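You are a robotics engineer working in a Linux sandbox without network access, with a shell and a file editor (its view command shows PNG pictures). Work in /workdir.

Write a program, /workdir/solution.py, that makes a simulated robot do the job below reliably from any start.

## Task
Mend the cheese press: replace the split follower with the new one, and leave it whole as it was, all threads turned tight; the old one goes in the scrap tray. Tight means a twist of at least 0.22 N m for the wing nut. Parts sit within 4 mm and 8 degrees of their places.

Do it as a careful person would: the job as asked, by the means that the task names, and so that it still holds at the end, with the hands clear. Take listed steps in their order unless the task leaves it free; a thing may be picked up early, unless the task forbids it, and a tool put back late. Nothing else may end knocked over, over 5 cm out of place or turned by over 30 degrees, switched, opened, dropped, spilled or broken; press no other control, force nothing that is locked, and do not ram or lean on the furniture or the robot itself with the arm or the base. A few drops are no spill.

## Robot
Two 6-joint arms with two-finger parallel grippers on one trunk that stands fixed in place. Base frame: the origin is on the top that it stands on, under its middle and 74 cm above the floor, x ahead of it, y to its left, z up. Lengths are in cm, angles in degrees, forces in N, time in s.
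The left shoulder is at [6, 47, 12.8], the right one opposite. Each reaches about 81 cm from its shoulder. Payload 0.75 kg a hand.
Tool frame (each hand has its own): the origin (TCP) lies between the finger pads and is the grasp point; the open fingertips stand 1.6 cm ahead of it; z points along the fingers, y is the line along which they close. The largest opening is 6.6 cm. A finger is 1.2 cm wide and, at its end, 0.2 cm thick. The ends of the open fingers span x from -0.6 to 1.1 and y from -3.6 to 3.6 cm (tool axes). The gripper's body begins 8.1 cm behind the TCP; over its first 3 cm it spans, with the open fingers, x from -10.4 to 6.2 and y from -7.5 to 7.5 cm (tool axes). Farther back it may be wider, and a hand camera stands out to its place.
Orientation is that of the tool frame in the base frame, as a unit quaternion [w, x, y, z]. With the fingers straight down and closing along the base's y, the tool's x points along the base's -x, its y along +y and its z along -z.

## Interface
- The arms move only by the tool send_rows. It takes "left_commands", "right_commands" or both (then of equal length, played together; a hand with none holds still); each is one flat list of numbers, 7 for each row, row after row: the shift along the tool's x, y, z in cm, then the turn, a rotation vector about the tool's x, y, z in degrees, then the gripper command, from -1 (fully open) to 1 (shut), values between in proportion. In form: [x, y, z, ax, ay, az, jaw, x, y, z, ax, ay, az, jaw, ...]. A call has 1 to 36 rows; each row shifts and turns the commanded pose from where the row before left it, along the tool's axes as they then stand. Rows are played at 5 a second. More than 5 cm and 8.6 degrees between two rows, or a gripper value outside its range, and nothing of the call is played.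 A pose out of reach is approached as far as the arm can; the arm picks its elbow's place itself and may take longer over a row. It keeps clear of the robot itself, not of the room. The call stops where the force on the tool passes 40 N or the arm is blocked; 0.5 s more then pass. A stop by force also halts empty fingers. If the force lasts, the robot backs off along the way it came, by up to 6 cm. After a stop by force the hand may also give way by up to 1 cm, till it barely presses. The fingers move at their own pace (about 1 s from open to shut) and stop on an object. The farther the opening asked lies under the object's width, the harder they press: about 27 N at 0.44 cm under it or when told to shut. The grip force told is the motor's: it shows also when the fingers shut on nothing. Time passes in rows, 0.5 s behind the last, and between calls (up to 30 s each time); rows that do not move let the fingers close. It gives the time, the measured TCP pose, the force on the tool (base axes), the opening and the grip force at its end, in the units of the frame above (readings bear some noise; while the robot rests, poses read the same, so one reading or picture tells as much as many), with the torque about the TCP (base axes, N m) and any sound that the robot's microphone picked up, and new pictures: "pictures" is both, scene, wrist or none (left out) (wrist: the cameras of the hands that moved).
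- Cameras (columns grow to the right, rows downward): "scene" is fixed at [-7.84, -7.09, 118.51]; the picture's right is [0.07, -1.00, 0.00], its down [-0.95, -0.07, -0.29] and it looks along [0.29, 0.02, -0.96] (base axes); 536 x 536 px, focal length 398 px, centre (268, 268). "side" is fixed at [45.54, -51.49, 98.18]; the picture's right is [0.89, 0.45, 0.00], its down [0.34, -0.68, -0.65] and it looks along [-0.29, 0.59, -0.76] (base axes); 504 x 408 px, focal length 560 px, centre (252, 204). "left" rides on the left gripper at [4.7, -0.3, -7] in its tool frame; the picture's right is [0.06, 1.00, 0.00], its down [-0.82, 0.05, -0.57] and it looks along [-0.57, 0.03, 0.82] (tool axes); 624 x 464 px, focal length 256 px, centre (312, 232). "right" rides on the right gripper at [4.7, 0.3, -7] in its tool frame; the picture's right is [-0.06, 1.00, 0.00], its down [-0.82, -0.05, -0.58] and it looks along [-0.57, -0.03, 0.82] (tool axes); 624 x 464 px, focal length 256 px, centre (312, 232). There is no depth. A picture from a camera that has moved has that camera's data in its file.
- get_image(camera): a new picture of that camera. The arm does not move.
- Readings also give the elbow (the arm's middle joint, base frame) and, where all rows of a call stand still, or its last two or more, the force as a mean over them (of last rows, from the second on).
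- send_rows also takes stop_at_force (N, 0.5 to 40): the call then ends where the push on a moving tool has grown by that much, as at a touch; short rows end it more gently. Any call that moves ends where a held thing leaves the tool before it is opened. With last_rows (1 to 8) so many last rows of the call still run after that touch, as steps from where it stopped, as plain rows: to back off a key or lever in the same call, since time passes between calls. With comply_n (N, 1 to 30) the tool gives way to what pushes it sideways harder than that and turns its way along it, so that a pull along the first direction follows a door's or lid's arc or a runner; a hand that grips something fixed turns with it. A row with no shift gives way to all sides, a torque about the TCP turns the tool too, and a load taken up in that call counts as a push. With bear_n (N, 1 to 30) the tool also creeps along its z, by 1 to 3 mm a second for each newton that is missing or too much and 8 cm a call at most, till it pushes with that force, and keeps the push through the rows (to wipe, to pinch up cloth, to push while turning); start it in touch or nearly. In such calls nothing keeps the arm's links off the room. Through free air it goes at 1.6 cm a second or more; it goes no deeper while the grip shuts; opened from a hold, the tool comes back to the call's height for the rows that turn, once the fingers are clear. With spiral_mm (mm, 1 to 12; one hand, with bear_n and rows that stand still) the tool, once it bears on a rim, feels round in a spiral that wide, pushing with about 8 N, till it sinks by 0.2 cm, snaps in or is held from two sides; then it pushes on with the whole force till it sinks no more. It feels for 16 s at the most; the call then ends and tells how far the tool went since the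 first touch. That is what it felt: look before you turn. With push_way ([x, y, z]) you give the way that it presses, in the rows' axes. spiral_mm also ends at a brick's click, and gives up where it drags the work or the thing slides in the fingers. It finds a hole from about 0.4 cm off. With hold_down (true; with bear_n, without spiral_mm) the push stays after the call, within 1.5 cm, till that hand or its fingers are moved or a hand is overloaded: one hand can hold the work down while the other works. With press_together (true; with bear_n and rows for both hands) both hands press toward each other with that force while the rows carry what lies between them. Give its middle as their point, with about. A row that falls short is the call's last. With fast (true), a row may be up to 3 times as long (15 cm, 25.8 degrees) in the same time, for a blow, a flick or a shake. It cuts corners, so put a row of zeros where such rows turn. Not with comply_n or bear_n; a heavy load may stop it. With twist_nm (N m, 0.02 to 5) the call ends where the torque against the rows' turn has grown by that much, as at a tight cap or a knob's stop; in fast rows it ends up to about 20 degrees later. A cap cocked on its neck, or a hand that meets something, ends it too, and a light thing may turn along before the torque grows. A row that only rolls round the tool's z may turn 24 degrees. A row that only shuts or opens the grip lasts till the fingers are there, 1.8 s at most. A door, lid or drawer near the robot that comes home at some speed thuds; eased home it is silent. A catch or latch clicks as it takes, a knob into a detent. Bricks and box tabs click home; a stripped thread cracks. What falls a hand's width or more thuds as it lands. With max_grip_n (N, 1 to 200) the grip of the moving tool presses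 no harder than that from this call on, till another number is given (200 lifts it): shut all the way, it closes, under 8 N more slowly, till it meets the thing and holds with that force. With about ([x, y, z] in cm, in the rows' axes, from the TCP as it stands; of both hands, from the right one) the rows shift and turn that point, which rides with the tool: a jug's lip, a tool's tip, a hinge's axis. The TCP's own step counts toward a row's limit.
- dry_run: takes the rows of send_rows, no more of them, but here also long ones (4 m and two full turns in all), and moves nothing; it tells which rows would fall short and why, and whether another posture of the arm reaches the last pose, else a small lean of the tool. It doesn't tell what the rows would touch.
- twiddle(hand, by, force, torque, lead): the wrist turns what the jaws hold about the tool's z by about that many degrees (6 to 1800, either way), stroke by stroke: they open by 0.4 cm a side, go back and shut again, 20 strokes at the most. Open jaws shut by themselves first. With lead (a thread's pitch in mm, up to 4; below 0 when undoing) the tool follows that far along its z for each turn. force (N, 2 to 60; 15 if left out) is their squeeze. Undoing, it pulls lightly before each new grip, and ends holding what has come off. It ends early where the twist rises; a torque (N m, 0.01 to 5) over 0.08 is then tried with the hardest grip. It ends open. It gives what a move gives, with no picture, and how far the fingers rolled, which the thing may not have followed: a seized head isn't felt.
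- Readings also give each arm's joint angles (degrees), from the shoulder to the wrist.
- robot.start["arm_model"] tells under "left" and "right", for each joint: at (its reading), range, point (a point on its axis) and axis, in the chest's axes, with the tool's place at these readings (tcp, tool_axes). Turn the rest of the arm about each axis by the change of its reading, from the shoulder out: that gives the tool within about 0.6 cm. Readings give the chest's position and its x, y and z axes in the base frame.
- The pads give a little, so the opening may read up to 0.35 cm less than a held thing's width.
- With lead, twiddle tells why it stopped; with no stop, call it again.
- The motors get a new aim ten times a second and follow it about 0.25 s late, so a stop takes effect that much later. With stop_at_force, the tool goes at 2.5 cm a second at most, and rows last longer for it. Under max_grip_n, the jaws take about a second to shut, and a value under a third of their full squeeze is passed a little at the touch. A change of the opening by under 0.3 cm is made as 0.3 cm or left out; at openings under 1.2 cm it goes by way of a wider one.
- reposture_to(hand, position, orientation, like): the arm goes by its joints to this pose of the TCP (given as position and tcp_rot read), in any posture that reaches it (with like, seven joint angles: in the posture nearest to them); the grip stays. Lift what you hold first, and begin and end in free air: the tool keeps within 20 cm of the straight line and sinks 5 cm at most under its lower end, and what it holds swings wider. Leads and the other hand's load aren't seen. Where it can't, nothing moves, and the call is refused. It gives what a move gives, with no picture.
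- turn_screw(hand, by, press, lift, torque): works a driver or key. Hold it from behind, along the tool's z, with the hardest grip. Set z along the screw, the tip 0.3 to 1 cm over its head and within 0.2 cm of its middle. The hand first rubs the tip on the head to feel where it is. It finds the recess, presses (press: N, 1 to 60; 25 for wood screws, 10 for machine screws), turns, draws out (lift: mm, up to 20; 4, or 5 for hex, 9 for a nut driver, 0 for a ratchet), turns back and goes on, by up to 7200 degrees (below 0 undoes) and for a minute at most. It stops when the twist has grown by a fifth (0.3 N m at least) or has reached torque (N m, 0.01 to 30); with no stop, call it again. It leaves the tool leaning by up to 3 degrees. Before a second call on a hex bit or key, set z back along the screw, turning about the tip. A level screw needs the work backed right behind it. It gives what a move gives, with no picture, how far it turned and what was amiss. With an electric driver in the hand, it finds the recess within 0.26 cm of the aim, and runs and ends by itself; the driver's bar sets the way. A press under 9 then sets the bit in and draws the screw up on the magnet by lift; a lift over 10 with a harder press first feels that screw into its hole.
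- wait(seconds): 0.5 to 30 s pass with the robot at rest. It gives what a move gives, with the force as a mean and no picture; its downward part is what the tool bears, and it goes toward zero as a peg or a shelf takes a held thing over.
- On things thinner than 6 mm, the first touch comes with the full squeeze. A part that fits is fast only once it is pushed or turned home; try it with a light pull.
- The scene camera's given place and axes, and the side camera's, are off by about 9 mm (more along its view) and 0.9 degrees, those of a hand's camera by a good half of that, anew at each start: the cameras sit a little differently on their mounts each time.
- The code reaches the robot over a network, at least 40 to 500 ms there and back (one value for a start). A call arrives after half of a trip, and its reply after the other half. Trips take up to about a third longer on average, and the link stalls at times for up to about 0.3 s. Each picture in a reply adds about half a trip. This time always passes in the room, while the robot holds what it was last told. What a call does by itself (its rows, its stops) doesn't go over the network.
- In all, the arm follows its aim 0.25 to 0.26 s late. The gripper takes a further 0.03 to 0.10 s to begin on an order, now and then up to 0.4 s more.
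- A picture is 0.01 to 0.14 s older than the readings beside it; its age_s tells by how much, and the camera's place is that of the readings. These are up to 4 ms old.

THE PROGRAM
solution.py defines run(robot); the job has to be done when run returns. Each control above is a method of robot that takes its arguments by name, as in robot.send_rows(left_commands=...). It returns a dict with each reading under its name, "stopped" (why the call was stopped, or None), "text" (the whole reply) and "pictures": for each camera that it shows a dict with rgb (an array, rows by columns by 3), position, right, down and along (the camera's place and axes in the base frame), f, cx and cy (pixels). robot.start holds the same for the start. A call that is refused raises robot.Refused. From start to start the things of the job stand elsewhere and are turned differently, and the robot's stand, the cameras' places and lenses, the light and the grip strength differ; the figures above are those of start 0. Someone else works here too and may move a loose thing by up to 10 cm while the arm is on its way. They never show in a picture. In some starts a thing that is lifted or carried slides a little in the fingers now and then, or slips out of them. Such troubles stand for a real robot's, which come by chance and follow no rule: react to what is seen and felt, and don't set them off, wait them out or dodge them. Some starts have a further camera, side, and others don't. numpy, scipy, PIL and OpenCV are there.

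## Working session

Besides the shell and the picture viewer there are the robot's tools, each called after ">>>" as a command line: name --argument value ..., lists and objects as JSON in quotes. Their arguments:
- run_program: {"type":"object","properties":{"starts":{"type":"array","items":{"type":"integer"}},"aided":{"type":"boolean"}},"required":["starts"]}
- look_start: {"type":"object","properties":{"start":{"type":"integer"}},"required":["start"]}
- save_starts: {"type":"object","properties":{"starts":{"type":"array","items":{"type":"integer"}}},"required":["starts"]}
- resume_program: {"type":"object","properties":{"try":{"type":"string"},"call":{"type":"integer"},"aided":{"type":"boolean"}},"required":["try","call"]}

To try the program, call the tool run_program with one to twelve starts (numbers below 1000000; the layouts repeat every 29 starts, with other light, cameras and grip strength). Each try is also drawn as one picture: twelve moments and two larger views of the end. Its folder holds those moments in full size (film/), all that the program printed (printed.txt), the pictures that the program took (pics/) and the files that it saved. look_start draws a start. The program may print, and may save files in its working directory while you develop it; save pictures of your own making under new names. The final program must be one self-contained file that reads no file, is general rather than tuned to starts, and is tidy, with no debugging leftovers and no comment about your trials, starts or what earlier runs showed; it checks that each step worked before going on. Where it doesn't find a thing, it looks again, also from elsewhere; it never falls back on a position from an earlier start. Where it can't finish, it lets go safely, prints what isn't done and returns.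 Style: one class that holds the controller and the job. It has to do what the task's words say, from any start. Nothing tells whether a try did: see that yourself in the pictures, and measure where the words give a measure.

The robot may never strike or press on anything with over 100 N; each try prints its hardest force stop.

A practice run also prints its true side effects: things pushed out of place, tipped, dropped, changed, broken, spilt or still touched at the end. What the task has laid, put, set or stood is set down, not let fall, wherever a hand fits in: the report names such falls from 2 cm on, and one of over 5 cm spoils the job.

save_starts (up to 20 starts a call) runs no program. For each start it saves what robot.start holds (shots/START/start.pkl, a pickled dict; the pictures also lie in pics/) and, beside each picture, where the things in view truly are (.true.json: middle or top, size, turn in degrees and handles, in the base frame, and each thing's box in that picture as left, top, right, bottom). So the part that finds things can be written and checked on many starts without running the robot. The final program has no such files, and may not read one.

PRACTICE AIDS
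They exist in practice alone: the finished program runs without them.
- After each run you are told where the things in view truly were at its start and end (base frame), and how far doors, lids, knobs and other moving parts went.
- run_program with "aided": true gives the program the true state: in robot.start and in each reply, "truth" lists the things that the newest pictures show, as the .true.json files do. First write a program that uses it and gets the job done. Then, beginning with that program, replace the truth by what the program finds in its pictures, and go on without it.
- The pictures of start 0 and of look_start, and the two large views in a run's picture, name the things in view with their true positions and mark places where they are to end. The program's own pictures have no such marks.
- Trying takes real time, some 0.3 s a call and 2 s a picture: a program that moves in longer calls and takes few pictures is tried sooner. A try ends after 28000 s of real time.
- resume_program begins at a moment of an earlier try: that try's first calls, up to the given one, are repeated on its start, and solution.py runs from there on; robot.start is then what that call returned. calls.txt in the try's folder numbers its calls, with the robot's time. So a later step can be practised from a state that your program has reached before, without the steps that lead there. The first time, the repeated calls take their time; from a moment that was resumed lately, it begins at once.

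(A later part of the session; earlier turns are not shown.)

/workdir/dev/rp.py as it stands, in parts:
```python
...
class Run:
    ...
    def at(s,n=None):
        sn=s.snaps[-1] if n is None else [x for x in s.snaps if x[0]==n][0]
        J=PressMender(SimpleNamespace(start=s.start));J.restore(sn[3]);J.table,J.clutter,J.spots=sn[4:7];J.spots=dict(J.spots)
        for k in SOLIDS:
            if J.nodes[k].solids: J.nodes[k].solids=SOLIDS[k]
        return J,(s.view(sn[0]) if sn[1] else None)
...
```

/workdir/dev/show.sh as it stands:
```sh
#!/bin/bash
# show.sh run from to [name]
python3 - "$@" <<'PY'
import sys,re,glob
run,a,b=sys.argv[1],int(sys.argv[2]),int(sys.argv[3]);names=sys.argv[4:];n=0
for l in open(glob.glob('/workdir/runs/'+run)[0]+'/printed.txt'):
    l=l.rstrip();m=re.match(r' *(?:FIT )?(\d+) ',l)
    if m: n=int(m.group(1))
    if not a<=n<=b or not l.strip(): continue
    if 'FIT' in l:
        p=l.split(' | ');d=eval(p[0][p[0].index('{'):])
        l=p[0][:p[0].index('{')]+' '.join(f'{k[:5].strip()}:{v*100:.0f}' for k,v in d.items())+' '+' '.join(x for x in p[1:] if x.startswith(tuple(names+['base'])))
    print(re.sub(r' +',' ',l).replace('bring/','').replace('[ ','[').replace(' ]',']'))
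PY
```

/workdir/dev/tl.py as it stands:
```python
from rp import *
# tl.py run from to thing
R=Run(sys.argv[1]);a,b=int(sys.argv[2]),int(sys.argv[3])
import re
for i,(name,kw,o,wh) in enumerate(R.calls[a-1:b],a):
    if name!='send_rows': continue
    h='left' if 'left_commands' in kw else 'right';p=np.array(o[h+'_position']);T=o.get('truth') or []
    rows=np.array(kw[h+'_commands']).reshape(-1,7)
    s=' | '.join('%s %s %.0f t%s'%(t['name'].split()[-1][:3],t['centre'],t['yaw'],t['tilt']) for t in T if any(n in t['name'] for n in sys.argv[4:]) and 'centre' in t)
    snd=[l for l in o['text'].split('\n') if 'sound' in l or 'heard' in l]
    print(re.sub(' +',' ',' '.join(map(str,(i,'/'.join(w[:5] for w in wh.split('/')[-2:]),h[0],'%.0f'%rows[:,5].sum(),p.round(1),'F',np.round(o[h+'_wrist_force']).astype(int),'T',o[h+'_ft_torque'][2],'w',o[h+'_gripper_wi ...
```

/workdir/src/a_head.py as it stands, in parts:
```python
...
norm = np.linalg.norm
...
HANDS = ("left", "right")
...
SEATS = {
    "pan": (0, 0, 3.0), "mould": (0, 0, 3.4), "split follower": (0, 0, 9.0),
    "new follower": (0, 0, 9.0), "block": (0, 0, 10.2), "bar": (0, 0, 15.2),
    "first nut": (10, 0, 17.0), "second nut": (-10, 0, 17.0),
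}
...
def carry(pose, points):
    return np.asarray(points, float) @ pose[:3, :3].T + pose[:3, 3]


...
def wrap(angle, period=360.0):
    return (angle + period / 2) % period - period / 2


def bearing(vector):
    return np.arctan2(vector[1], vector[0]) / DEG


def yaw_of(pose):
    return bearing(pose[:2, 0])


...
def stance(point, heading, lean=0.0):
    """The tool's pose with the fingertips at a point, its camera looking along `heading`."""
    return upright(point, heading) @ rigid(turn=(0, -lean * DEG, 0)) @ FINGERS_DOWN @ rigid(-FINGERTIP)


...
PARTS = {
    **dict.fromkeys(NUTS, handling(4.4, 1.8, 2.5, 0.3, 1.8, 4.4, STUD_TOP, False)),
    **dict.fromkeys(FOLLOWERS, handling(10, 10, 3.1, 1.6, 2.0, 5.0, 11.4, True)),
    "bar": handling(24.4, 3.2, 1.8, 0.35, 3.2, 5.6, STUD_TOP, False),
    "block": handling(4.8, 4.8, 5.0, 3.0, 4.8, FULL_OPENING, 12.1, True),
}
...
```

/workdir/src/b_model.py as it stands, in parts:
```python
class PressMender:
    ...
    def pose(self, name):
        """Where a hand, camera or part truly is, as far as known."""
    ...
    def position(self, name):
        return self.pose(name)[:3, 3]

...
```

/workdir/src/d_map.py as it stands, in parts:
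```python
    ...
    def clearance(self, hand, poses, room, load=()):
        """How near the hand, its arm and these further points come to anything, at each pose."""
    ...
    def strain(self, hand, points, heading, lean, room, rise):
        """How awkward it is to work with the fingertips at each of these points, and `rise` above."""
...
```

View /workdir/runs/016_start42/film.png

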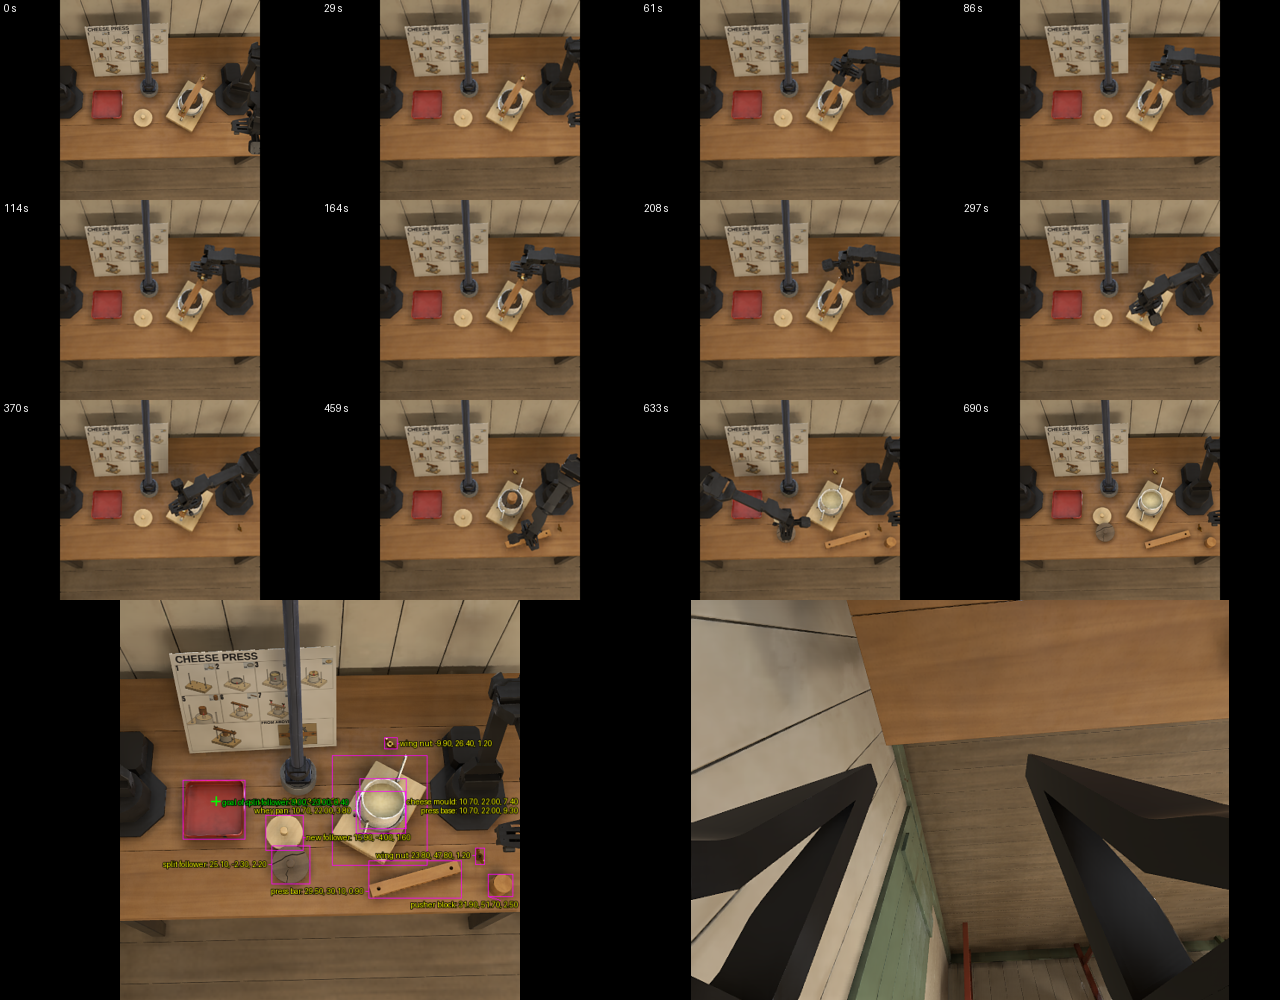

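```bash
cd /workdir/dev; export OMP_NUM_THREADS=1; ./show.sh 016_start42 266 323 split | cut -c1-260; python3 tl.py 016_start42 266 323 split new | cut -c1-220 | head -30
```

```text
266 t572 take/settle/move r 3 [28.7 4.41 2.9] F [-2. -4. -1.8] Tz 0.0 w 5.02
267 t574 take/settle/move r 3 [28.68 4.46 3.07] F [-1.9 -2. -0.4] Tz 0.0 w 5.02
 SETTLED [-0.03 -0.08 0.03] [-0.02 0.27 -0.02]
268 t576 take/grip r 2 [28.66 4.48 3.07] F [-1.5 -2.9 -0.4] Tz 0.04 w 2.05
 FIT 269 take bar:12 base:59 block:0 right:79 split:88 base [-0.23 0.14 -0.05] y-0.1 split follower [0.36 -0.19 -0.05]
270 t579 take/rise/move r 7 [28.66 4.47 4.48] F [3.6 7.5 -1.7] Tz -0.03 w 2.05
271 t582 put/reach/travel r 22 [23.43 -7.16 10.1] F [-1.1 -2.8 -1.2] Tz -0.04 w 0.0 STOP stopped in row 9 (right hand): the held thing left the tool; the commanded pose is now the measured one
!!!! Setback 271 the split follower slipped out of the fingers
Setback: the split follower slipped out of the fingers.
272 t584 back_off/grip r 2 [23.43 -7.15 10.11] F [-1.2 -3. -1.4] Tz -0.01 w 6.6
273 t587 back_off/rise/move r 7 [23.23 -7.25 13.76] F [-1.6 -2.6 -2.3] Tz 0.03 w 6.6
274 t590 seek/reach/travel r 10 [21.1 -10.87 29.4] F [1.1 4.6 3.] Tz -0.03 w 6.6
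 SEARCH 275 seek/search_nearby split follower 0.40 | split follower [-0.07 -1.47 -0.65] tilt 0.0/8 | base [-0.12 0.18 -0.05] y-0.3
 SEARCH 275 seek/find split follower 0.66 | split follower [0.04 -0.08 -0.65] tilt 0.0/8 | base [-0.23 0.14 -0.05] y-0.1
276 t594 take/grip r 2 [21.08 -10.89 29.42] F [-1. -3. -3.9] Tz 0.01 w 5.02
277 t597 take/reach/travel r 13 [25.73 -1.66 10.01] F [2.2 5.2 0.4] Tz -0.01 w 5.02
 FIT 278 take bar:89 base:47 block:52 first:85 mould:1 new f:93 pan:21 right:100 split:37 base [-0.16 0.18 -0.05] y0.2 split follower [0.2 -0.19 -0.65] tilt 0.0/8
 FIT 278 take/refit bar:84 base:46 block:52 first:85 mould:2 new f:93 pan:22 right:100 split:37 base [-0.16 0.17 -0.05] y0.2 split follower [0.23 -0.19 -0.65] tilt 0.0/8
 SEARCH 278 take/search_nearby split follower 0.41 | split follower [0.2 -0.19 -0.65] tilt 0.0/8 | base [-0.18 0.19 -0.05] y0.2
279 t601 take/move r 4 [25.93 -2.1 5.07] F [4.1 9.8 2.] Tz 0.02 w 5.02
 FIT 280 take bar:74 base:49 mould:0 new f:76 pan:7 right:100 split:33 base [-0.24 0.22 -0.05] y0.3 split follower [0.29 -0.2 -0.65] tilt 0.0/8
 FIT 280 take/refit bar:73 base:49 mould:0 new f:62 pan:5 right:100 split:27 base [-0.24 0.22 -0.05] y0.3 split follower [0.32 -0.21 -0.65] tilt 0.0/8
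 SEARCH 280 take/search_nearby split follower 0.48 | split follower [-0.1 0.08 -0.65] tilt 0.0/8 | base [-0.27 0.23 -0.05] y0.3
281 t605 take/settle/move r 4 [25.86 -1.76 3.8] F [1.4 -1.2 6.4] Tz 0.1 w 4.98
282 t607 take/settle/move r 3 [25.87 -1.72 3.79] F [3.8 4.6 13.7] Tz 0.14 w 5.02
283 t608 take/settle/move r 3 [25.9 -1.66 3.78] F [3.1 0.4 15.2] Tz 0.2 w 4.98
!!!! Setback 283 the right hand met something
Setback: the right hand met something.
284 t610 back_off/grip r 2 [26.52 -1.75 3.84] F [0.9 -8.6 10.5] Tz 0.05 w 6.5
285 t612 back_off/rise/move r 7 [25.06 -1.52 6.31] F [0.8 1.1 -1.9] Tz 0.04 w 6.6
286 t614 take/grip r 2 [25.05 -1.43 6.34] F [2.9 7.8 -0.4] Tz 0.0 w 4.98
287 t616 take/reach/travel r 6 [25.5 -1.79 9.79] F [-0.3 1.5 -2.6] Tz 0.02 w 4.98
 FIT 288 take bar:81 base:45 block:47 first:85 mould:3 new f:93 pan:17 right:97 split:28 base [-0.19 0.21 -0.05] y0.3 split follower [0.22 -0.07 -0.64] tilt 0.0/8
 FIT 288 take/refit bar:88 base:45 block:48 first:80 mould:3 new f:93 pan:20 right:97 split:31 base [-0.18 0.2 -0.05] y0.3 split follower [0.21 -0.11 -0.65] tilt 0.0/8
 SEARCH 288 take/search_nearby split follower 0.41 | split follower [0.2 -0.13 -0.65] tilt 0.0/8 | base [-0.18 0.19 -0.05] y0.3
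!!!! Setback 288 the split follower isn't seen where it should be
Setback: the split follower isn't seen where it should be.
289 t620 back_off/grip r 2 [25.51 -1.79 9.81] F [1.2 4.5 -0.4] Tz -0.02 w 6.6
290 t622 back_off/rise/move r 7 [25.45 -1.85 13.62] F [2.7 7.5 0.1] Tz 0.05 w 6.6
291 t626 seek/reach/travel r 12 [19.72 -12.27 29.43] F [1.1 1.6 -1.] Tz 0.07 w 6.6
 SEARCH 292 seek/search_nearby split follower 0.73 | split follower [0.29 -0.1 -0.65] tilt 0.0/8 | base [-0.32 0.25 -0.05] y0.2
293 t629 take/grip r 2 [19.72 -12.28 29.45] F [-0.3 -0.6 -1.3] Tz 0.01 w 4.98
294 t633 take/reach/travel r 13 [25.65 -1.73 9.96] F [5.5 13.2 1.2] Tz 0.02 w 4.98
 FIT 295 take bar:81 base:43 block:49 first:76 mould:2 new f:93 pan:21 right:100 split:34 base [-0.18 0.21 -0.05] y0.4 split follower [0.23 -0.14 -0.65] tilt 0.0/8
 FIT 295 take/refit bar:81 base:44 block:49 first:76 mould:2 new f:92 pan:21 right:100 split:34 base [-0.18 0.21 -0.05] y0.4 split follower [0.21 -0.14 -0.65] tilt 0.0/8
 SEARCH 295 take/search_nearby split follower 0.37 | split follower [0.2 -0.15 -0.65] tilt 0.0/8 | base [-0.18 0.2 -0.05] y0.4
296 t637 take/move r 4 [25.53 -2.05 5.36] F [-1.9 -4. -0.1] Tz 0.03 w 4.98
 FIT 297 take bar:73 base:48 mould:0 new f:92 pan:21 right:100 split:23 base [-0.28 0.24 -0.05] y0.4 split follower [0.28 -0.14 -0.64] tilt 0.0/8
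 FIT 297 take/refit bar:73 base:49 mould:0 new f:89 pan:21 right:100 split:22 base [-0.27 0.24 -0.05] y0.5 split follower [0.3 -0.14 -0.64] tilt 0.0/8
 SEARCH 297 take/search_nearby split follower 0.49 | split follower [-0.1 0.11 -0.64] tilt 0.0/8 | base [-0.29 0.26 -0.05] y0.4
298 t641 take/settle/move r 4 [25.44 -1.54 3.79] F [2.8 3.9 7.6] Tz 0.04 w 5.02
299 t642 take/settle/move r 3 [25.46 -1.5 3.78] F [3.7 6.7 10.] Tz 0.11 w 4.98
300 t644 take/settle/move r 3 [25.47 -1.49 3.79] F [1.1 3. 12.7] Tz 0.08 w 4.98
301 t646 take/settle/move r 3 [25.46 -1.55 3.77] F [1.2 2.7 14.3] Tz 0.02 w 4.95
!!!! Setback 301 the right hand met something
Setback: the right hand met something.
302 t647 back_off/grip r 2 [26.04 -1.76 3.82] F [2.7 1.3 13.2] Tz 0.01 w 6.5
303 t649 back_off/rise/move r 7 [25.04 -1.96 5.98] F [-3.4 -5.7 -3.4] Tz -0.02 w 6.57
304 t651 take/grip r 2 [25.1 -1.88 6.02] F [1.9 2.9 -1.4] Tz -0.01 w 4.95
305 t654 take/reach/travel r 6 [25.11 -1.78 9.55] F [1.5 3.7 -3.5] Tz 0.03 w 4.95
 FIT 306 take bar:79 base:42 block:59 first:80 mould:0 new f:78 pan:24 right:97 split:48 base [-0.14 0.21 -0.05] y0.7 split follower [0.26 0.06 -0.64] tilt 0.0/8
 FIT 306 take/refit bar:82 base:42 block:58 first:80 mould:0 new f:76 pan:28 right:97 split:42 base [-0.13 0.23 -0.05] y0.6 split follower [0.28 -0.05 -0.64] tilt 0.0/8
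307 t657 take/move r 4 [25.09 -2.16 5.66] F [0.2 2.5 -0.8] Tz 0.01 w 4.95
 FIT 308 take bar:74 base:44 mould:0 new f:81 pan:30 right:100 split:31 base [-0.13 0.29 -0.05] y0.7 split follower [0.27 0.03 -0.64] tilt 0.0/8
 FIT 308 take/refit bar:74 base:41 mould:0 new f:70 pan:31 right:100 split:31 base [-0.13 0.3 -0.05] y0.7 split follower [0.27 0.02 -0.64] tilt 0.0/8
 SEARCH 308 take/search_nearby split follower 0.33 | split follower [0.14 0.07 -0.64] tilt 0.0/8 | base [-0.15 0.31 -0.05] y0.7
309 t660 take/settle/move r 4 [25.21 -2.09 3.8] F [1.1 0.9 3.6] Tz 0.03 w 4.98
310 t662 take/settle/move r 3 [25.31 -1.94 3.8] F [2. 3.5 7.1] Tz 0.06 w 4.95
311 t663 take/settle/move r 3 [25.33 -1.93 3.78] F [-5.5 -9.5 7.6] Tz 0.01 w 4.95
312 t665 take/settle/move r 3 [25.35 -1.94 3.77] F [-4.1 -9.5 7.6] Tz -0.05 w 4.95
313 t667 take/settle/move r 3 [25.36 -1.91 3.76] F [2.4 5.6 14.9] Tz 0.05 w 4.95
!!!! Setback 313 the right hand met something
Setback: the right hand met something.
314 t668 back_off/grip r 2 [26.06 -2.06 3.77] F [2.6 2.7 13.3] Tz 0.02 w 6.5
315 t670 back_off/rise/move r 6 [25.31 -2.15 6.25] F [0.3 -2.2 -2.8] Tz 0.02 w 6.53
316 t672 take/grip r 2 [25.3 -2.16 6.28] F [-0.8 -1.4 -2.8] Tz -0.01 w 5.05
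317 t674 take/reach/travel r 6 [25.11 -2. 9.89] F [2. 4.5 -1.] Tz 0.0 w 5.05
 FIT 318 take bar:79 base:30 block:57 first:85 mould:0 new f:73 pan:38 right:97 split:51 base [0.02 0.32 -0.05] y1.0 split follower [0.26 0.05 -0.64] tilt 0.0/8
 FIT 318 take/refit bar:83 base:31 block:59 first:85 mould:0 new f:73 pan:39 right:97 split:53 base [0.01 0.32 -0.05] y1.0 split follower [0.22 0. -0.64] tilt 0.0/8
319 t677 take/move r 4 [25.04 -2.27 5.46] F [3.6 11.1 1.9] Tz 0.01 w 5.05
 FIT 320 take bar:73 base:27 mould:0 new f:85 pan:24 right:100 split:29 base [-0.03 0.36 -0.05] y0.9 split follower [0.26 -0.01 -0.64] tilt 0.0/8
 FIT 320 take/refit bar:73 base:27 mould:0 new f:85 pan:24 right:100 split:29 base [-0.03 0.35 -0.05] y0.9 split follower [0.25 -0.02 -0.64] tilt 0.0/8
 SEARCH 320 take/search_nearby split follower 0.29 | split follower [0.23 -0.02 -0.64] tilt 0.0/8 | base [-0.05 0.36 -0.05] y0.9
!!!! Setback 320 the split follower isn't seen where it should be
Setback: the split follower isn't seen where it should be.
!!!! Unfinished 320 the split follower isn't seen where it should be
Stopped, as the split follower isn't seen where it should be. Not done: put the split follower in the scrap tray; fit the new follower; fit the block; fit the bar; fit the first nut; run the first nut down; fit the second nut; tighten the second nut; tighten t
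321 t681 let_go/back_off/grip r 2 [24.99 -2.37 5.33] F [2.2 7.1 -0.3] Tz 0.03 w 6.53
322 t683 let_go/back_off/rise/move r 7 [24.87 -2.49 9.12] F [0.7 3.3 -0.8] Tz 0.03 w 6.53
323 t690 let_go/rest/travel r 29 [29.32 -46.73 31.33] F [1.1 0. 0.9] Tz 0.02 w 6.53
MENDED at call 323 {'first nut': 6.0, 'second nut': 6.0}
END clock 690.2 real 699 cpu 59 pictures 68
266 settl/move r 0 [28.7 4.4 2.9] F [-2 -4 -2] T 0.0 w 5.02 | fol [16.8 -3.5 1.6] -32 t0 | fol [28.4 4.9 1.6] 105 t0 
267 settl/move r 0 [28.7 4.5 3.1] F [-2 -2 0] T 0.0 w 5.02 | fol [16.8 -3.5 1.6] -32 t0 | fol [28.4 4.9 1.6] 105 t0 
268 take/grip r 0 [28.7 4.5 3.1] F [-2 -3 0] T 0.04 w 2.05 | fol [16.8 -3.5 1.6] -32 t0 | fol [28.4 4.9 1.6] 105 t0 
270 rise/move r -0 [28.7 4.5 4.5] F [4 8 -2] T -0.03 w 2.05 | fol [16.8 -3.5 1.6] -32 t0 | fol [28.4 4.9 3.0] 105 t0 
271 reach/trave r -14 [23.4 -7.2 10.1] F [-1 -3 -1] T -0.04 w 0.0 | fol [16.8 -3.5 1.6] -32 t0 | fol [25.9 -1.9 2.2] 104 t8 stopped in row 9 (right hand): the held thing left the tool; the commanded pose is now the
272 back_/grip r 0 [23.4 -7.2 10.1] F [-1 -3 -1] T -0.01 w 6.6 | fol [16.8 -3.5 1.6] -32 t0 | fol [25.9 -1.9 2.2] 104 t8 
273 rise/move r -0 [23.2 -7.2 13.8] F [-2 -3 -2] T 0.03 w 6.6 | fol [16.8 -3.5 1.6] -32 t0 | fol [25.9 -1.9 2.2] 104 t8 
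274 reach/trave r -2 [21.1 -10.9 29.4] F [1 5 3] T -0.03 w 6.6 | fol [16.8 -3.5 1.6] -32 t0 | fol [25.9 -1.9 2.2] 104 t8 
276 take/grip r 0 [21.1 -10.9 29.4] F [-1 -3 -4] T 0.01 w 5.02 | fol [16.8 -3.5 1.6] -32 t0 | fol [25.9 -1.9 2.2] 104 t8 
277 reach/trave r -29 [25.7 -1.7 10. ] F [2 5 0] T -0.01 w 5.02 | fol [16.8 -3.5 1.6] -32 t0 | fol [25.9 -1.9 2.2] 104 t8 
279 take/move r 0 [25.9 -2.1 5.1] F [4 10 2] T 0.02 w 5.02 | fol [16.8 -3.5 1.6] -32 t0 | fol [25.9 -1.9 2.2] 104 t8 
281 settl/move r 0 [25.9 -1.8 3.8] F [1 -1 6] T 0.1 w 4.98 | fol [16.8 -3.5 1.6] -32 t0 | fol [25.9 -1.8 2.2] 104 t8 
282 settl/move r 0 [25.9 -1.7 3.8] F [4 5 14] T 0.14 w 5.02 | fol [16.8 -3.5 1.6] -32 t0 | fol [25.9 -1.8 2.2] 104 t8 
283 settl/move r -0 [25.9 -1.7 3.8] F [3 0 15] T 0.2 w 4.98 | fol [16.8 -3.5 1.6] -32 t0 | fol [26.0 -1.7 2.2] 103 t7 
284 back_/grip r 0 [26.5 -1.8 3.8] F [1 -9 10] T 0.05 w 6.5 | fol [16.8 -3.6 1.6] -33 t0 | fol [25.8 -1.8 2.2] 103 t7 
285 rise/move r -0 [25.1 -1.5 6.3] F [1 1 -2] T 0.04 w 6.6 | fol [16.6 -3.6 1.6] -33 t0 | fol [25.6 -1.9 2.2] 103 t8 
286 take/grip r 0 [25. -1.4 6.3] F [3 8 0] T 0.0 w 4.98 | fol [16.6 -3.6 1.6] -33 t0 | fol [25.6 -1.9 2.2] 103 t8 
287 reach/trave r -0 [25.5 -1.8 9.8] F [0 2 -3] T 0.02 w 4.98 | fol [16.6 -3.6 1.6] -33 t0 | fol [25.6 -1.9 2.2] 103 t8 
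289 back_/grip r 0 [25.5 -1.8 9.8] F [1 4 0] T -0.02 w 6.6 | fol [16.6 -3.6 1.6] -33 t0 | fol [25.6 -1.9 2.2] 103 t8 
290 rise/move r -0 [25.4 -1.8 13.6] F [3 8 0] T 0.05 w 6.6 | fol [16.6 -3.6 1.6] -33 t0 | fol [25.6 -1.9 2.2] 103 t8 
291 reach/trave r 29 [19.7 -12.3 29.4] F [1 2 -1] T 0.07 w 6.6 | fol [16.6 -3.6 1.6] -33 t0 | fol [25.6 -1.9 2.2] 103 t8 
293 take/grip r 0 [19.7 -12.3 29.4] F [0 -1 -1] T 0.01 w 4.98 | fol [16.6 -3.6 1.6] -33 t0 | fol [25.6 -1.9 2.2] 103 t8 
294 reach/trave r -29 [25.6 -1.7 10. ] F [6 13 1] T 0.02 w 4.98 | fol [16.6 -3.6 1.6] -33 t0 | fol [25.6 -1.9 2.2] 103 t8 
296 take/move r 0 [25.5 -2. 5.4] F [-2 -4 0] T 0.03 w 4.98 | fol [16.6 -3.6 1.6] -33 t0 | fol [25.6 -1.9 2.2] 103 t8 
298 settl/move r 0 [25.4 -1.5 3.8] F [3 4 8] T 0.04 w 5.02 | fol [16.6 -3.6 1.6] -33 t0 | fol [25.7 -1.7 2.2] 103 t7 
299 settl/move r 0 [25.5 -1.5 3.8] F [4 7 10] T 0.11 w 4.98 | fol [16.6 -3.6 1.6] -33 t0 | fol [25.7 -1.6 2.2] 103 t7 
300 settl/move r 0 [25.5 -1.5 3.8] F [1 3 13] T 0.08 w 4.98 | fol [16.6 -3.6 1.6] -33 t0 | fol [25.7 -1.6 2.2] 103 t7 
301 settl/move r -0 [25.5 -1.6 3.8] F [1 3 14] T 0.02 w 4.95 | fol [16.6 -3.6 1.6] -33 t0 | fol [25.7 -1.7 2.2] 103 t7 
302 back_/grip r 0 [26. -1.8 3.8] F [3 1 13] T 0.01 w 6.5 | fol [16.4 -3.7 1.6] -33 t0 | fol [25.5 -1.8 2.2] 102 t7 
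303 rise/move r -0 [25. -2. 6.] F [-3 -6 -3] T -0.02 w 6.57 | fol [16.2 -3.8 1.6] -34 t0 | fol [25.2 -2.1 2.2] 102 t8 
```

```bash
cd /workdir/dev; export OMP_NUM_THREADS=1; cat > t20.py <<'E'
from rp import *
for nm in ('016_start51','016_start59'):
    R=Run(nm);J,_=R.at()
    print(nm,J.position('bar'),yaw_of(J.pose('bar')),J.position('base'),yaw_of(J.pose('base')))
    room=J.room('bar');part=PARTS['bar']
    for hand in HANDS:
        for g in (0,180):
            for what,p,hd in (('take',J.position('bar'),yaw_of(J.pose('bar'))+g),('put',carry(J.pose('base'),SEATS['bar']),yaw_of(J.pose('base'))+g)):
                rise=part.entry+1.5-p[2] if p[2]>6 else 6
                pt=(p+(0,0,part.tips))[None];pose=stance(pt[0],hd);off=pt[0]-J.arms[hand].shoulder
                print(hand,g,what,J.strain(hand,pt,hd,0,room,rise),'gap',J.clearance(hand,pose[None],room),'r',norm(off[:2]).round(1),'roll',wrap(hd-bearing(off)).round(0),'az',bearing(off).round(0),'reach',norm(carry(pose,(0,0,-20))+(0,0,rise)-J.arms[hand].shoulder).round(1))
E
python3 t20.py
```

```text
016_start51 [25.94 53.47 -0.  ] 89.9589846825 [10.36 26.57 -0.  ] 33.57365769013392
left 0 take [inf] gap [0.] r 21.0 roll 72.0 az 18.0 reach 26.0
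left 0 put [1.64] gap [5.01] r 20.9 roll 112.0 az -78.0 reach 35.8
left 180 take [inf] gap [4.75] r 21.0 roll -108.0 az 18.0 reach 25.8
left 180 put [0.32] gap [5.26] r 20.9 roll -68.0 az -78.0 reach 36.0
right 0 take [inf] gap [0.] r 102.4 roll 11.0 az 79.0 reach 103.9
right 0 put [inf] gap [7.49] r 73.7 roll -53.0 az 87.0 reach 79.5
right 180 take [inf] gap [1.75] r 102.4 roll -169.0 az 79.0 reach 103.1
right 180 put [inf] gap [7.58] r 73.7 roll 127.0 az 87.0 reach 79.0
016_start59 [ 4.02 26.26  0.02] 29.91517286170541 [19.86 11.55  0.  ] 93.21476716609298
left 0 take [inf] gap [5.14] r 20.8 roll 125.0 az -95.0 reach 25.6
left 0 put [6.92] gap [7.28] r 38.1 roll 162.0 az -69.0 reach 47.6
left 180 take [inf] gap [5.37] r 20.8 roll -55.0 az -95.0 reach 26.0
left 180 put [0.06] gap [7.26] r 38.1 roll -18.0 az -69.0 reach 48.3
right 0 take [inf] gap [3.3] r 73.3 roll -62.0 az 92.0 reach 75.1
right 0 put [inf] gap [7.24] r 60.2 roll 17.0 az 77.0 reach 67.2
right 180 take [inf] gap [2.8] r 73.3 roll 118.0 az 92.0 reach 74.7
right 180 put [inf] gap [7.04] r 60.2 roll -163.0 az 77.0 reach 66.5
```

```bash
cd /workdir/dev; export OMP_NUM_THREADS=1; cat inh.py; for p in '00*' '010*' '011*' '012*' '013*' '014*' '015*'; do python3 inh.py "$p" 2>/dev/null | grep -v 'put/.*lower' | cut -c1-190; done; ls ../runs | awk -F_ '{print $1}' | uniq -c | tr '\n' ' '; grep -l 'left the tool' ../runs/*/printed.txt
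```

```text
from rp import *
# changes of held things relative to the hand (truth), per call
W={'wing nut':(1.3,2),'press bar':(2.8,3.5),'pusher block':(4.2,5.1),'new follower':(1.8,2.3),'split follower':(1.8,2.3)}
for R in runs(sys.argv[1]):
    last=None
    for i,(name,kw,o,wh) in enumerate(R.calls,1):
        if name!='send_rows' or not o.get('truth'): continue
        h='left' if 'left_commands' in kw else 'right';w,x,y,z=o[h+'_tcp_rot'];P=rigid(o[h+'_position'],Rotation.from_quat([x,y,z,w]).as_rotvec())
        if kw[h+'_commands'][6]<1 or 'stroke' in wh or 'probe' in wh: last=None;continue
        ts=[t for t in o['truth'] if t['name'] in W and (last is None or t['name']==last[0])]
        if not ts: continue
        t=min(ts,key=lambda t:norm(t['centre']-P[:3,3]));c=carry(inv(P),t['centre'])
        if last is None: z0=t['centre'][2]
        if last and ((c-last[1])[2]>(.3 if 'travel' in wh else .17) or abs(t['tilt']-last[2])>3): print(R.name,i,wh.replace('bring/',''),t['name'],'shift',(c-last[1]).round(1),'tilt',last[2],t['tilt'],'lifted %.1f'%(t['centre'][2]-z0),'w',o[h+'_gripper_width'],'Fz',o[h+'_wrist_force'][2],(o['stopped'] or '')[:70])
        last=(t['name'],c,t['tilt'])
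012_start29 315 put/move press bar shift [-0.4  0.  -2. ] tilt 3 15 lifted 18.2 w 3.15 Fz -3.6 stopped in row 9 (left hand): the force on the tool changed by as much
012_start38 207 take/rise/move pusher block shift [ 0.  -0.1  3.2] tilt 0 0 lifted 0.0 w 0.0 Fz 2.2 stopped in row 9 (left hand): the held thing left the tool; the comman
012_start50 197 take/rise/move press bar shift [-0.   0.   0.4] tilt 0 0 lifted 4.2 w 3.12 Fz -3.2 
012_start50 216 put/reach/travel pusher block shift [-1.   0.1  0.4] tilt 0 1 lifted -7.3 w 4.64 Fz -2.3 
013_start32 108 put/reach/travel wing nut shift [ 0.  -0.1  0. ] tilt 0 21 lifted -14.1 w 1.62 Fz -0.9 
013_start32 112 put/move wing nut shift [ 0.  -0.   0.1] tilt 19 3 lifted -16.8 w 1.58 Fz -0.1 stopped in row 5 (left hand): the force on the tool changed by as much
013_start32 201 put/move wing nut shift [-0.  -0.1 -0. ] tilt 3 8 lifted -17.7 w 1.58 Fz -0.5 
013_start32 208 put/reach/travel wing nut shift [-0.  -0.1 -0. ] tilt 11 28 lifted -13.8 w 1.58 Fz -2.6 
013_start32 210 put/move wing nut shift [-0.  0. -0.] tilt 28 20 lifted -16.4 w 1.58 Fz 4.6 
013_start32 217 put/reach/travel wing nut shift [-0.2  0.1  0.1] tilt 20 14 lifted 4.2 w 1.58 Fz 4.5 
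013_start32 413 put/reach/travel press bar shift [ 0.2  3.2 18.7] tilt 0 90 lifted 0.7 w 0.0 Fz 0.9 stopped in row 8 (left hand): the held thing left the tool; the comman
013_start39 189 put/reach/travel wing nut shift [ 0.1  0.6 -0. ] tilt 0 4 lifted -14.7 w 1.67 Fz 0.7 
013_start39 207 put/reach/travel press bar shift [-0.3  0.3  0.5] tilt 0 1 lifted -12.3 w 3.13 Fz 0.4 
013_start39 496 put/settle/move wing nut shift [-0.1 -0.1 -0.1] tilt 1 23 lifted 18.8 w 1.67 Fz 3.0 
013_start50 204 put/reach/travel press bar shift [ 0.8 -1.4  0.3] tilt 0 1 lifted -12.2 w 3.12 Fz 0.0 
015_start32 367 put/insert/reach/travel press bar shift [-0.  -0.1  0.3] tilt 0 1 lifted 19.6 w 3.13 Fz -0.2 
015_start35 488 put/insert/reach/travel wing nut shift [ 0.1 -0.1  0.3] tilt 0 0 lifted 20.0 w 1.69 Fz 0.8 
015_start38 209 put/reach/travel press bar shift [-0.2  0.1  0.3] tilt 0 1 lifted -11.9 w 3.12 Fz -2.7 
015_start38 360 take/rise/move wing nut shift [-0.  -0.   0.3] tilt 1 0 lifted 1.6 w 1.67 Fz -4.0 
015_start39 212 put/reach/travel press bar shift [-0.3  0.3  0.4] tilt 0 1 lifted -12.2 w 3.13 Fz -0.6 
015_start43 383 put/insert/reach/travel wing nut shift [ 0.3 -0.   0.3] tilt 1 2 lifted 21.2 w 1.69 Fz 7.5 
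015_start46 217 put/reach/travel press bar shift [-0.2 -0.1  0.4] tilt 0 1 lifted -11.7 w 3.12 Fz 0.0 
015_start46 350 put/insert/reach/travel press bar shift [ 0.1 -0.   0.3] tilt 0 0 lifted 19.6 w 3.12 Fz -2.1 
      1 003       1 004       1 005       6 006      12 007       6 008       2 009       4 010       3 011      12 012      12 013       1 014      12 015      12 016 ../runs/004_start9/printed.txt
../runs/005_start9/printed.txt
../runs/008_start13/printed.txt
../runs/008_start22/printed.txt
../runs/008_start5/printed.txt
../runs/012_start33/printed.txt
../runs/012_start38/printed.txt
../runs/013_start32/printed.txt
../runs/013_start38/printed.txt
../runs/016_start42/printed.txt
../runs/016_start54/printed.txt
```

```bash
cd /workdir/dev; export OMP_NUM_THREADS=1; for f in $(grep -l 'left the tool' ../runs/*/printed.txt); do echo $f; grep -B2 'left the tool' $f | grep -v FIT | cut -c1-200; done; python3 tl.py 013_start32 408 414 bar | cut -c1-200;  python3 tl.py 016_start54 291 295 new | cut -c1-200; ls; grep -l dry_run *.py
```

```text
../runs/004_start9/printed.txt
54 back t 139.7 p [17.1  20.91 19.24] p-cmd [ 0.05  0.14 -0.84] rot [ 0.2 -0.3 -0.2] F [0.9, -0.5, 0.9] T [0.2, 0.03, 0.01] w 6.58 0.1 
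55 shut t 140.9 p [17.12 20.86 19.23] p-cmd [ 0.07  0.09 -0.85] rot [ 0.  -0.4 -0.2] F [-0.8, 0.9, 0.5] T [-0.08, -0.22, 0.06] w 3.82 26.1 
56 turn t 142.4 p [17.3  21.15 19.18] p-cmd [ 0.25  0.38 -0.9 ] rot [   0.2    2.3 -135.9] F [-0.7, 1.0, -0.3] T [-0.36, -0.04, 0.04] w 1.58 25.1 stopped in row 3 (left hand): the held thing left the 
../runs/005_start9/printed.txt
88 rows t 470.7 p [15.88 19.91 18.84] p-cmd [-1.15 -0.95 -0.04] rot [  -8.1    2.7 -101.7] F [-6.9, -9.8, -0.9] T [0.37, 0.02, -0.18] w 1.29 5.2 
      wing nut [17.2, 20.6, 18.2] yaw -112.0 tilt 0 [17.0, 19.4] | base [15.2, 10.8, 9.3] 79.0
89 rows t 472.1 p [15.77 19.79 18.96] p-cmd [-1.26 -1.07  0.08] rot [  -8.5    1.9 -112.4] F [1.0, -3.6, 3.7] T [0.25, 0.02, -0.06] w 0.0 17.9 stopped in row 1 (left hand): the held thing left the too
../runs/008_start13/printed.txt
  SETTLED [-0.02  0.04 -0.  ] [-0.05 -0.13  0.03]
653 t918 tighten/stroke/grip l 2 [18.91 16.82 18.9 ] F [ 4.3 -7.4 -0.2] Tz -0.07 w 4.05 
654 t918 tighten/stroke/roll l 23 [18.54 16.98 18.92] F [ 0.7 -0.2  0.1] Tz -0.11 w 2.37 STOP stopped in row 3 (left hand): the held thing left the tool; the commanded pose is now the measured one
655 t920 tighten l 3 [18.02 17.22 19.05] F [ 1.  -2.1  2.4] Tz -0.01 w 0.0 STOP stopped in row 3 (left hand): the held thing left the tool; the commanded pose is now the measured one
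../runs/008_start22/printed.txt
659 t1058 tighten l 3 [ 0.5  20.72 18.75] F [ 1.   2.6 -0.9] Tz 0.08 w 3.93 
660 t1060 tighten l 3 [ 0.52 20.72 18.75] F [ 0.9 -3.5  0.3] Tz 0.01 w 3.88 
661 t1062 tighten l 3 [ 0.59 20.68 18.78] F [ 0.2 -1.5 -0.7] Tz -0.02 w 2.53 STOP stopped in row 3 (left hand): the held thing left the tool; the commanded pose is now the measured one
--
694 t1110 tighten l 3 [ 0.39 20.64 18.89] F [0.5 1.4 0.1] Tz 0.18 w 4.03 
695 t1111 tighten l 3 [ 0.44 20.64 18.88] F [ 0.4 -0.9  0.5] Tz 0.1 w 3.97 
696 t1112 tighten l 3 [ 0.63 20.53 18.91] F [ 2.4 -1.4  0.4] Tz -0.02 w 2.72 STOP stopped in row 3 (left hand): the held thing left the tool; the commanded pose is now the measured one
../runs/008_start5/printed.txt
  SETTLED [-0.06  0.08 -0.07] [-0.12  0.01 -0.33]
276 t437 unscrew/stroke/grip r 2 [ 14.99 -22.16  18.66] F [-7.3  7.3  6.2] Tz -0.04 w 0.03 
277 t439 unscrew/stroke/roll r 8 [ 16.21 -23.1   18.35] F [ 0.  -0.4 -1. ] Tz -0.01 w 0.0 STOP stopped in row 7 (right hand): the held thing left the tool; the commanded pose is now the measured one
../runs/012_start33/printed.txt
126 t242 turn_nut/roll r 4 [ 17.76 -16.18  19.3 ] F [1.  0.9 0.4] Tz 0.0 w 6.59 
  SETTLED [0.05 0.04 0.02] [ 0.05 -0.42  0.  ]
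127 t244 turn_nut/stroke/grip r 2 [ 17.78 -16.24  19.31] F [0.7 1.5 1.7] Tz -0.02 w 1.58 STOP stopped in row 2 (right hand): the held thing left the tool; the commanded pose is now the measured one
--
143 t270 turn_nut/roll r 4 [ 17.74 -16.25  19.23] F [-1.  -3.7 -3. ] Tz -0.03 w 6.59 
  SETTLED [ 0.   -0.04 -0.07] [ 0.01  0.18 -0.  ]
144 t272 turn_nut/stroke/grip r 2 [ 18.07 -16.43  19.24] F [0.9 2.  2.3] Tz 0.02 w 1.58 STOP stopped in row 2 (right hand): the held thing left the tool; the commanded pose is now the measured one
--
152 t285 turn_nut/roll r 4 [ 17.7  -16.19  19.25] F [0.6 1.6 1. ] Tz 0.06 w 6.59 
  SETTLED [-0.03  0.03 -0.03] [ 0.01 -0.04  0.  ]
153 t286 turn_nut/stroke/grip r 2 [ 18.17 -16.35  19.21] F [0.7 2.4 1.6] Tz 0.0 w 1.58 STOP stopped in row 2 (right hand): the held thing left the tool; the commanded pose is now the measured one
../runs/012_start38/printed.txt
  SETTLED [ 0.06 -0.08 -0.13] [-0.13  0.2   0.02]
206 t412 bring/take/grip l 2 [17.13 10.37 14.65] F [ 1.1 -2.8  0.3] Tz -0.02 w 4.64 
207 t415 bring/take/rise/move l 9 [17.16 10.32 17.81] F [ 1.7 -4.3  2.2] Tz 0.0 w 0.0 STOP stopped in row 9 (left hand): the held thing left the tool; the commanded pose is now the measured one
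../runs/013_start32/printed.txt
411 t679 bring/take/rise/move l 7 [27.52 35.82  3.75] F [ 0.9 -0.4 -2.8] Tz 0.1 w 3.13 
413 t682 bring/put/reach/travel l 23 [27.51 35.76 21.28] F [ 0.1 -0.2  0.9] Tz 0.01 w 0.0 STOP stopped in row 8 (left hand): the held thing left the tool; the commanded pose is now the measured one he
../runs/013_start38/printed.txt
  SEARCH 247 bring/take/search_nearby split follower 0.53  | split follower [ 0.79  0.12 -0.1 ] tilt 1.1/0 | base [ 0.79 -0.16 -0.05] y0.1
248 t497 bring/put/reach/travel r 33 [16.25  4.59 23.07] F [-0.2  2.6  1.8] Tz -0.08 w 0.0 STOP stopped in row 5 (right hand): the held thing left the tool; the commanded pose is now the measured one
../runs/016_start42/printed.txt
270 t579 bring/take/rise/move r 7 [28.66  4.47  4.48] F [ 3.6  7.5 -1.7] Tz -0.03 w 2.05 
271 t582 bring/put/reach/travel r 22 [23.43 -7.16 10.1 ] F [-1.1 -2.8 -1.2] Tz -0.04 w 0.0 STOP stopped in row 9 (right hand): the held thing left the tool; the commanded pose is now the measured one
../runs/016_start54/printed.txt
293 t580 bring/take/rise/move r 7 [ 22.2  -18.54   4.39] F [-0.2  0.9 -4.3] Tz 0.02 w 2.06 
294 t583 bring/put/reach/travel r 12 [20.19 -6.05  8.65] F [-1.4 -5.4 -2.3] Tz -0.01 w 0.0 STOP stopped in row 9 (right hand): the held thing left the tool; the commanded pose is now the measured one
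408 settl/move l -0 [27.6 35.8 1.9] F [2 -1 2] T 0.08 w 5.62 | bar [27.6 36.2 0.9] 90 t0 
409 take/grip l 0 [27.6 35.8 1.9] F [-3 3 -1] T 0.13 w 3.13 | bar [27.6 36.2 0.9] 90 t0 
411 rise/move l -0 [27.5 35.8 3.8] F [1 0 -3] T 0.1 w 3.13 | bar [27.6 36.2 2.8] 90 t0 
413 reach/trave l -37 [27.5 35.8 21.3] F [0 0 1] T 0.01 w 0.0 | bar [30.7 36.1 1.6] 94 t90 stopped in row 8 (left hand): the held thing left the tool; the commanded pose is now the heard: thud
414 back_/grip l 0 [27.5 35.8 21.3] F [-1 0 0] T 0.02 w 6.59 | bar [30.7 36.1 1.6] 94 t90 
291 take/grip r 0 [22.2 -18.3 2.8] F [-1 -3 1] T 0.01 w 2.06 | fol [21.9 -18.4 1.6] -98 t0 
293 rise/move r -0 [22.2 -18.5 4.4] F [0 1 -4] T 0.02 w 2.06 | fol [21.8 -18.6 3.1] -98 t1 
294 reach/trave r 15 [20.2 -6. 8.6] F [-1 -5 -2] T -0.01 w 0.0 | fol [20.6 -9.8 1.6] -114 t0 stopped in row 9 (right hand): the held thing left the tool; the commanded pose is now the
295 back_/grip r 0 [20.2 -6. 8.6] F [2 6 2] T -0.02 w 6.59 | fol [20.6 -9.8 1.6] -114 t0 
bm.py
bm2.py
bm3.py
build.sh
carry.py
chg.py
crops.py
ds.py
e1.py
e2.py
e3.py
e4.py
ed.py
ev.py
exp_base.py
fing0.py
fing1.py
harness.py
inh.py
lv.py
mont.py
mould.py
nutlog.py
ov.py
plot.py
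rp.py
show.sh
st.py
sv.py
sv2.py
sv3.py
t0.py
t1.py
t10.py
t11.py
t12.py
t13.py
t14.py
t15.py
t16.py
t17.py
t18.py
t2.py
t20.py
t3.py
t4.py
t5.py
t6.py
t7.py
t8.py
t9.py
tl.py
tq.py
tx.py
v0.py
worst.py
x1.py
x2.py
x3.py
e1.py
x3.py
```

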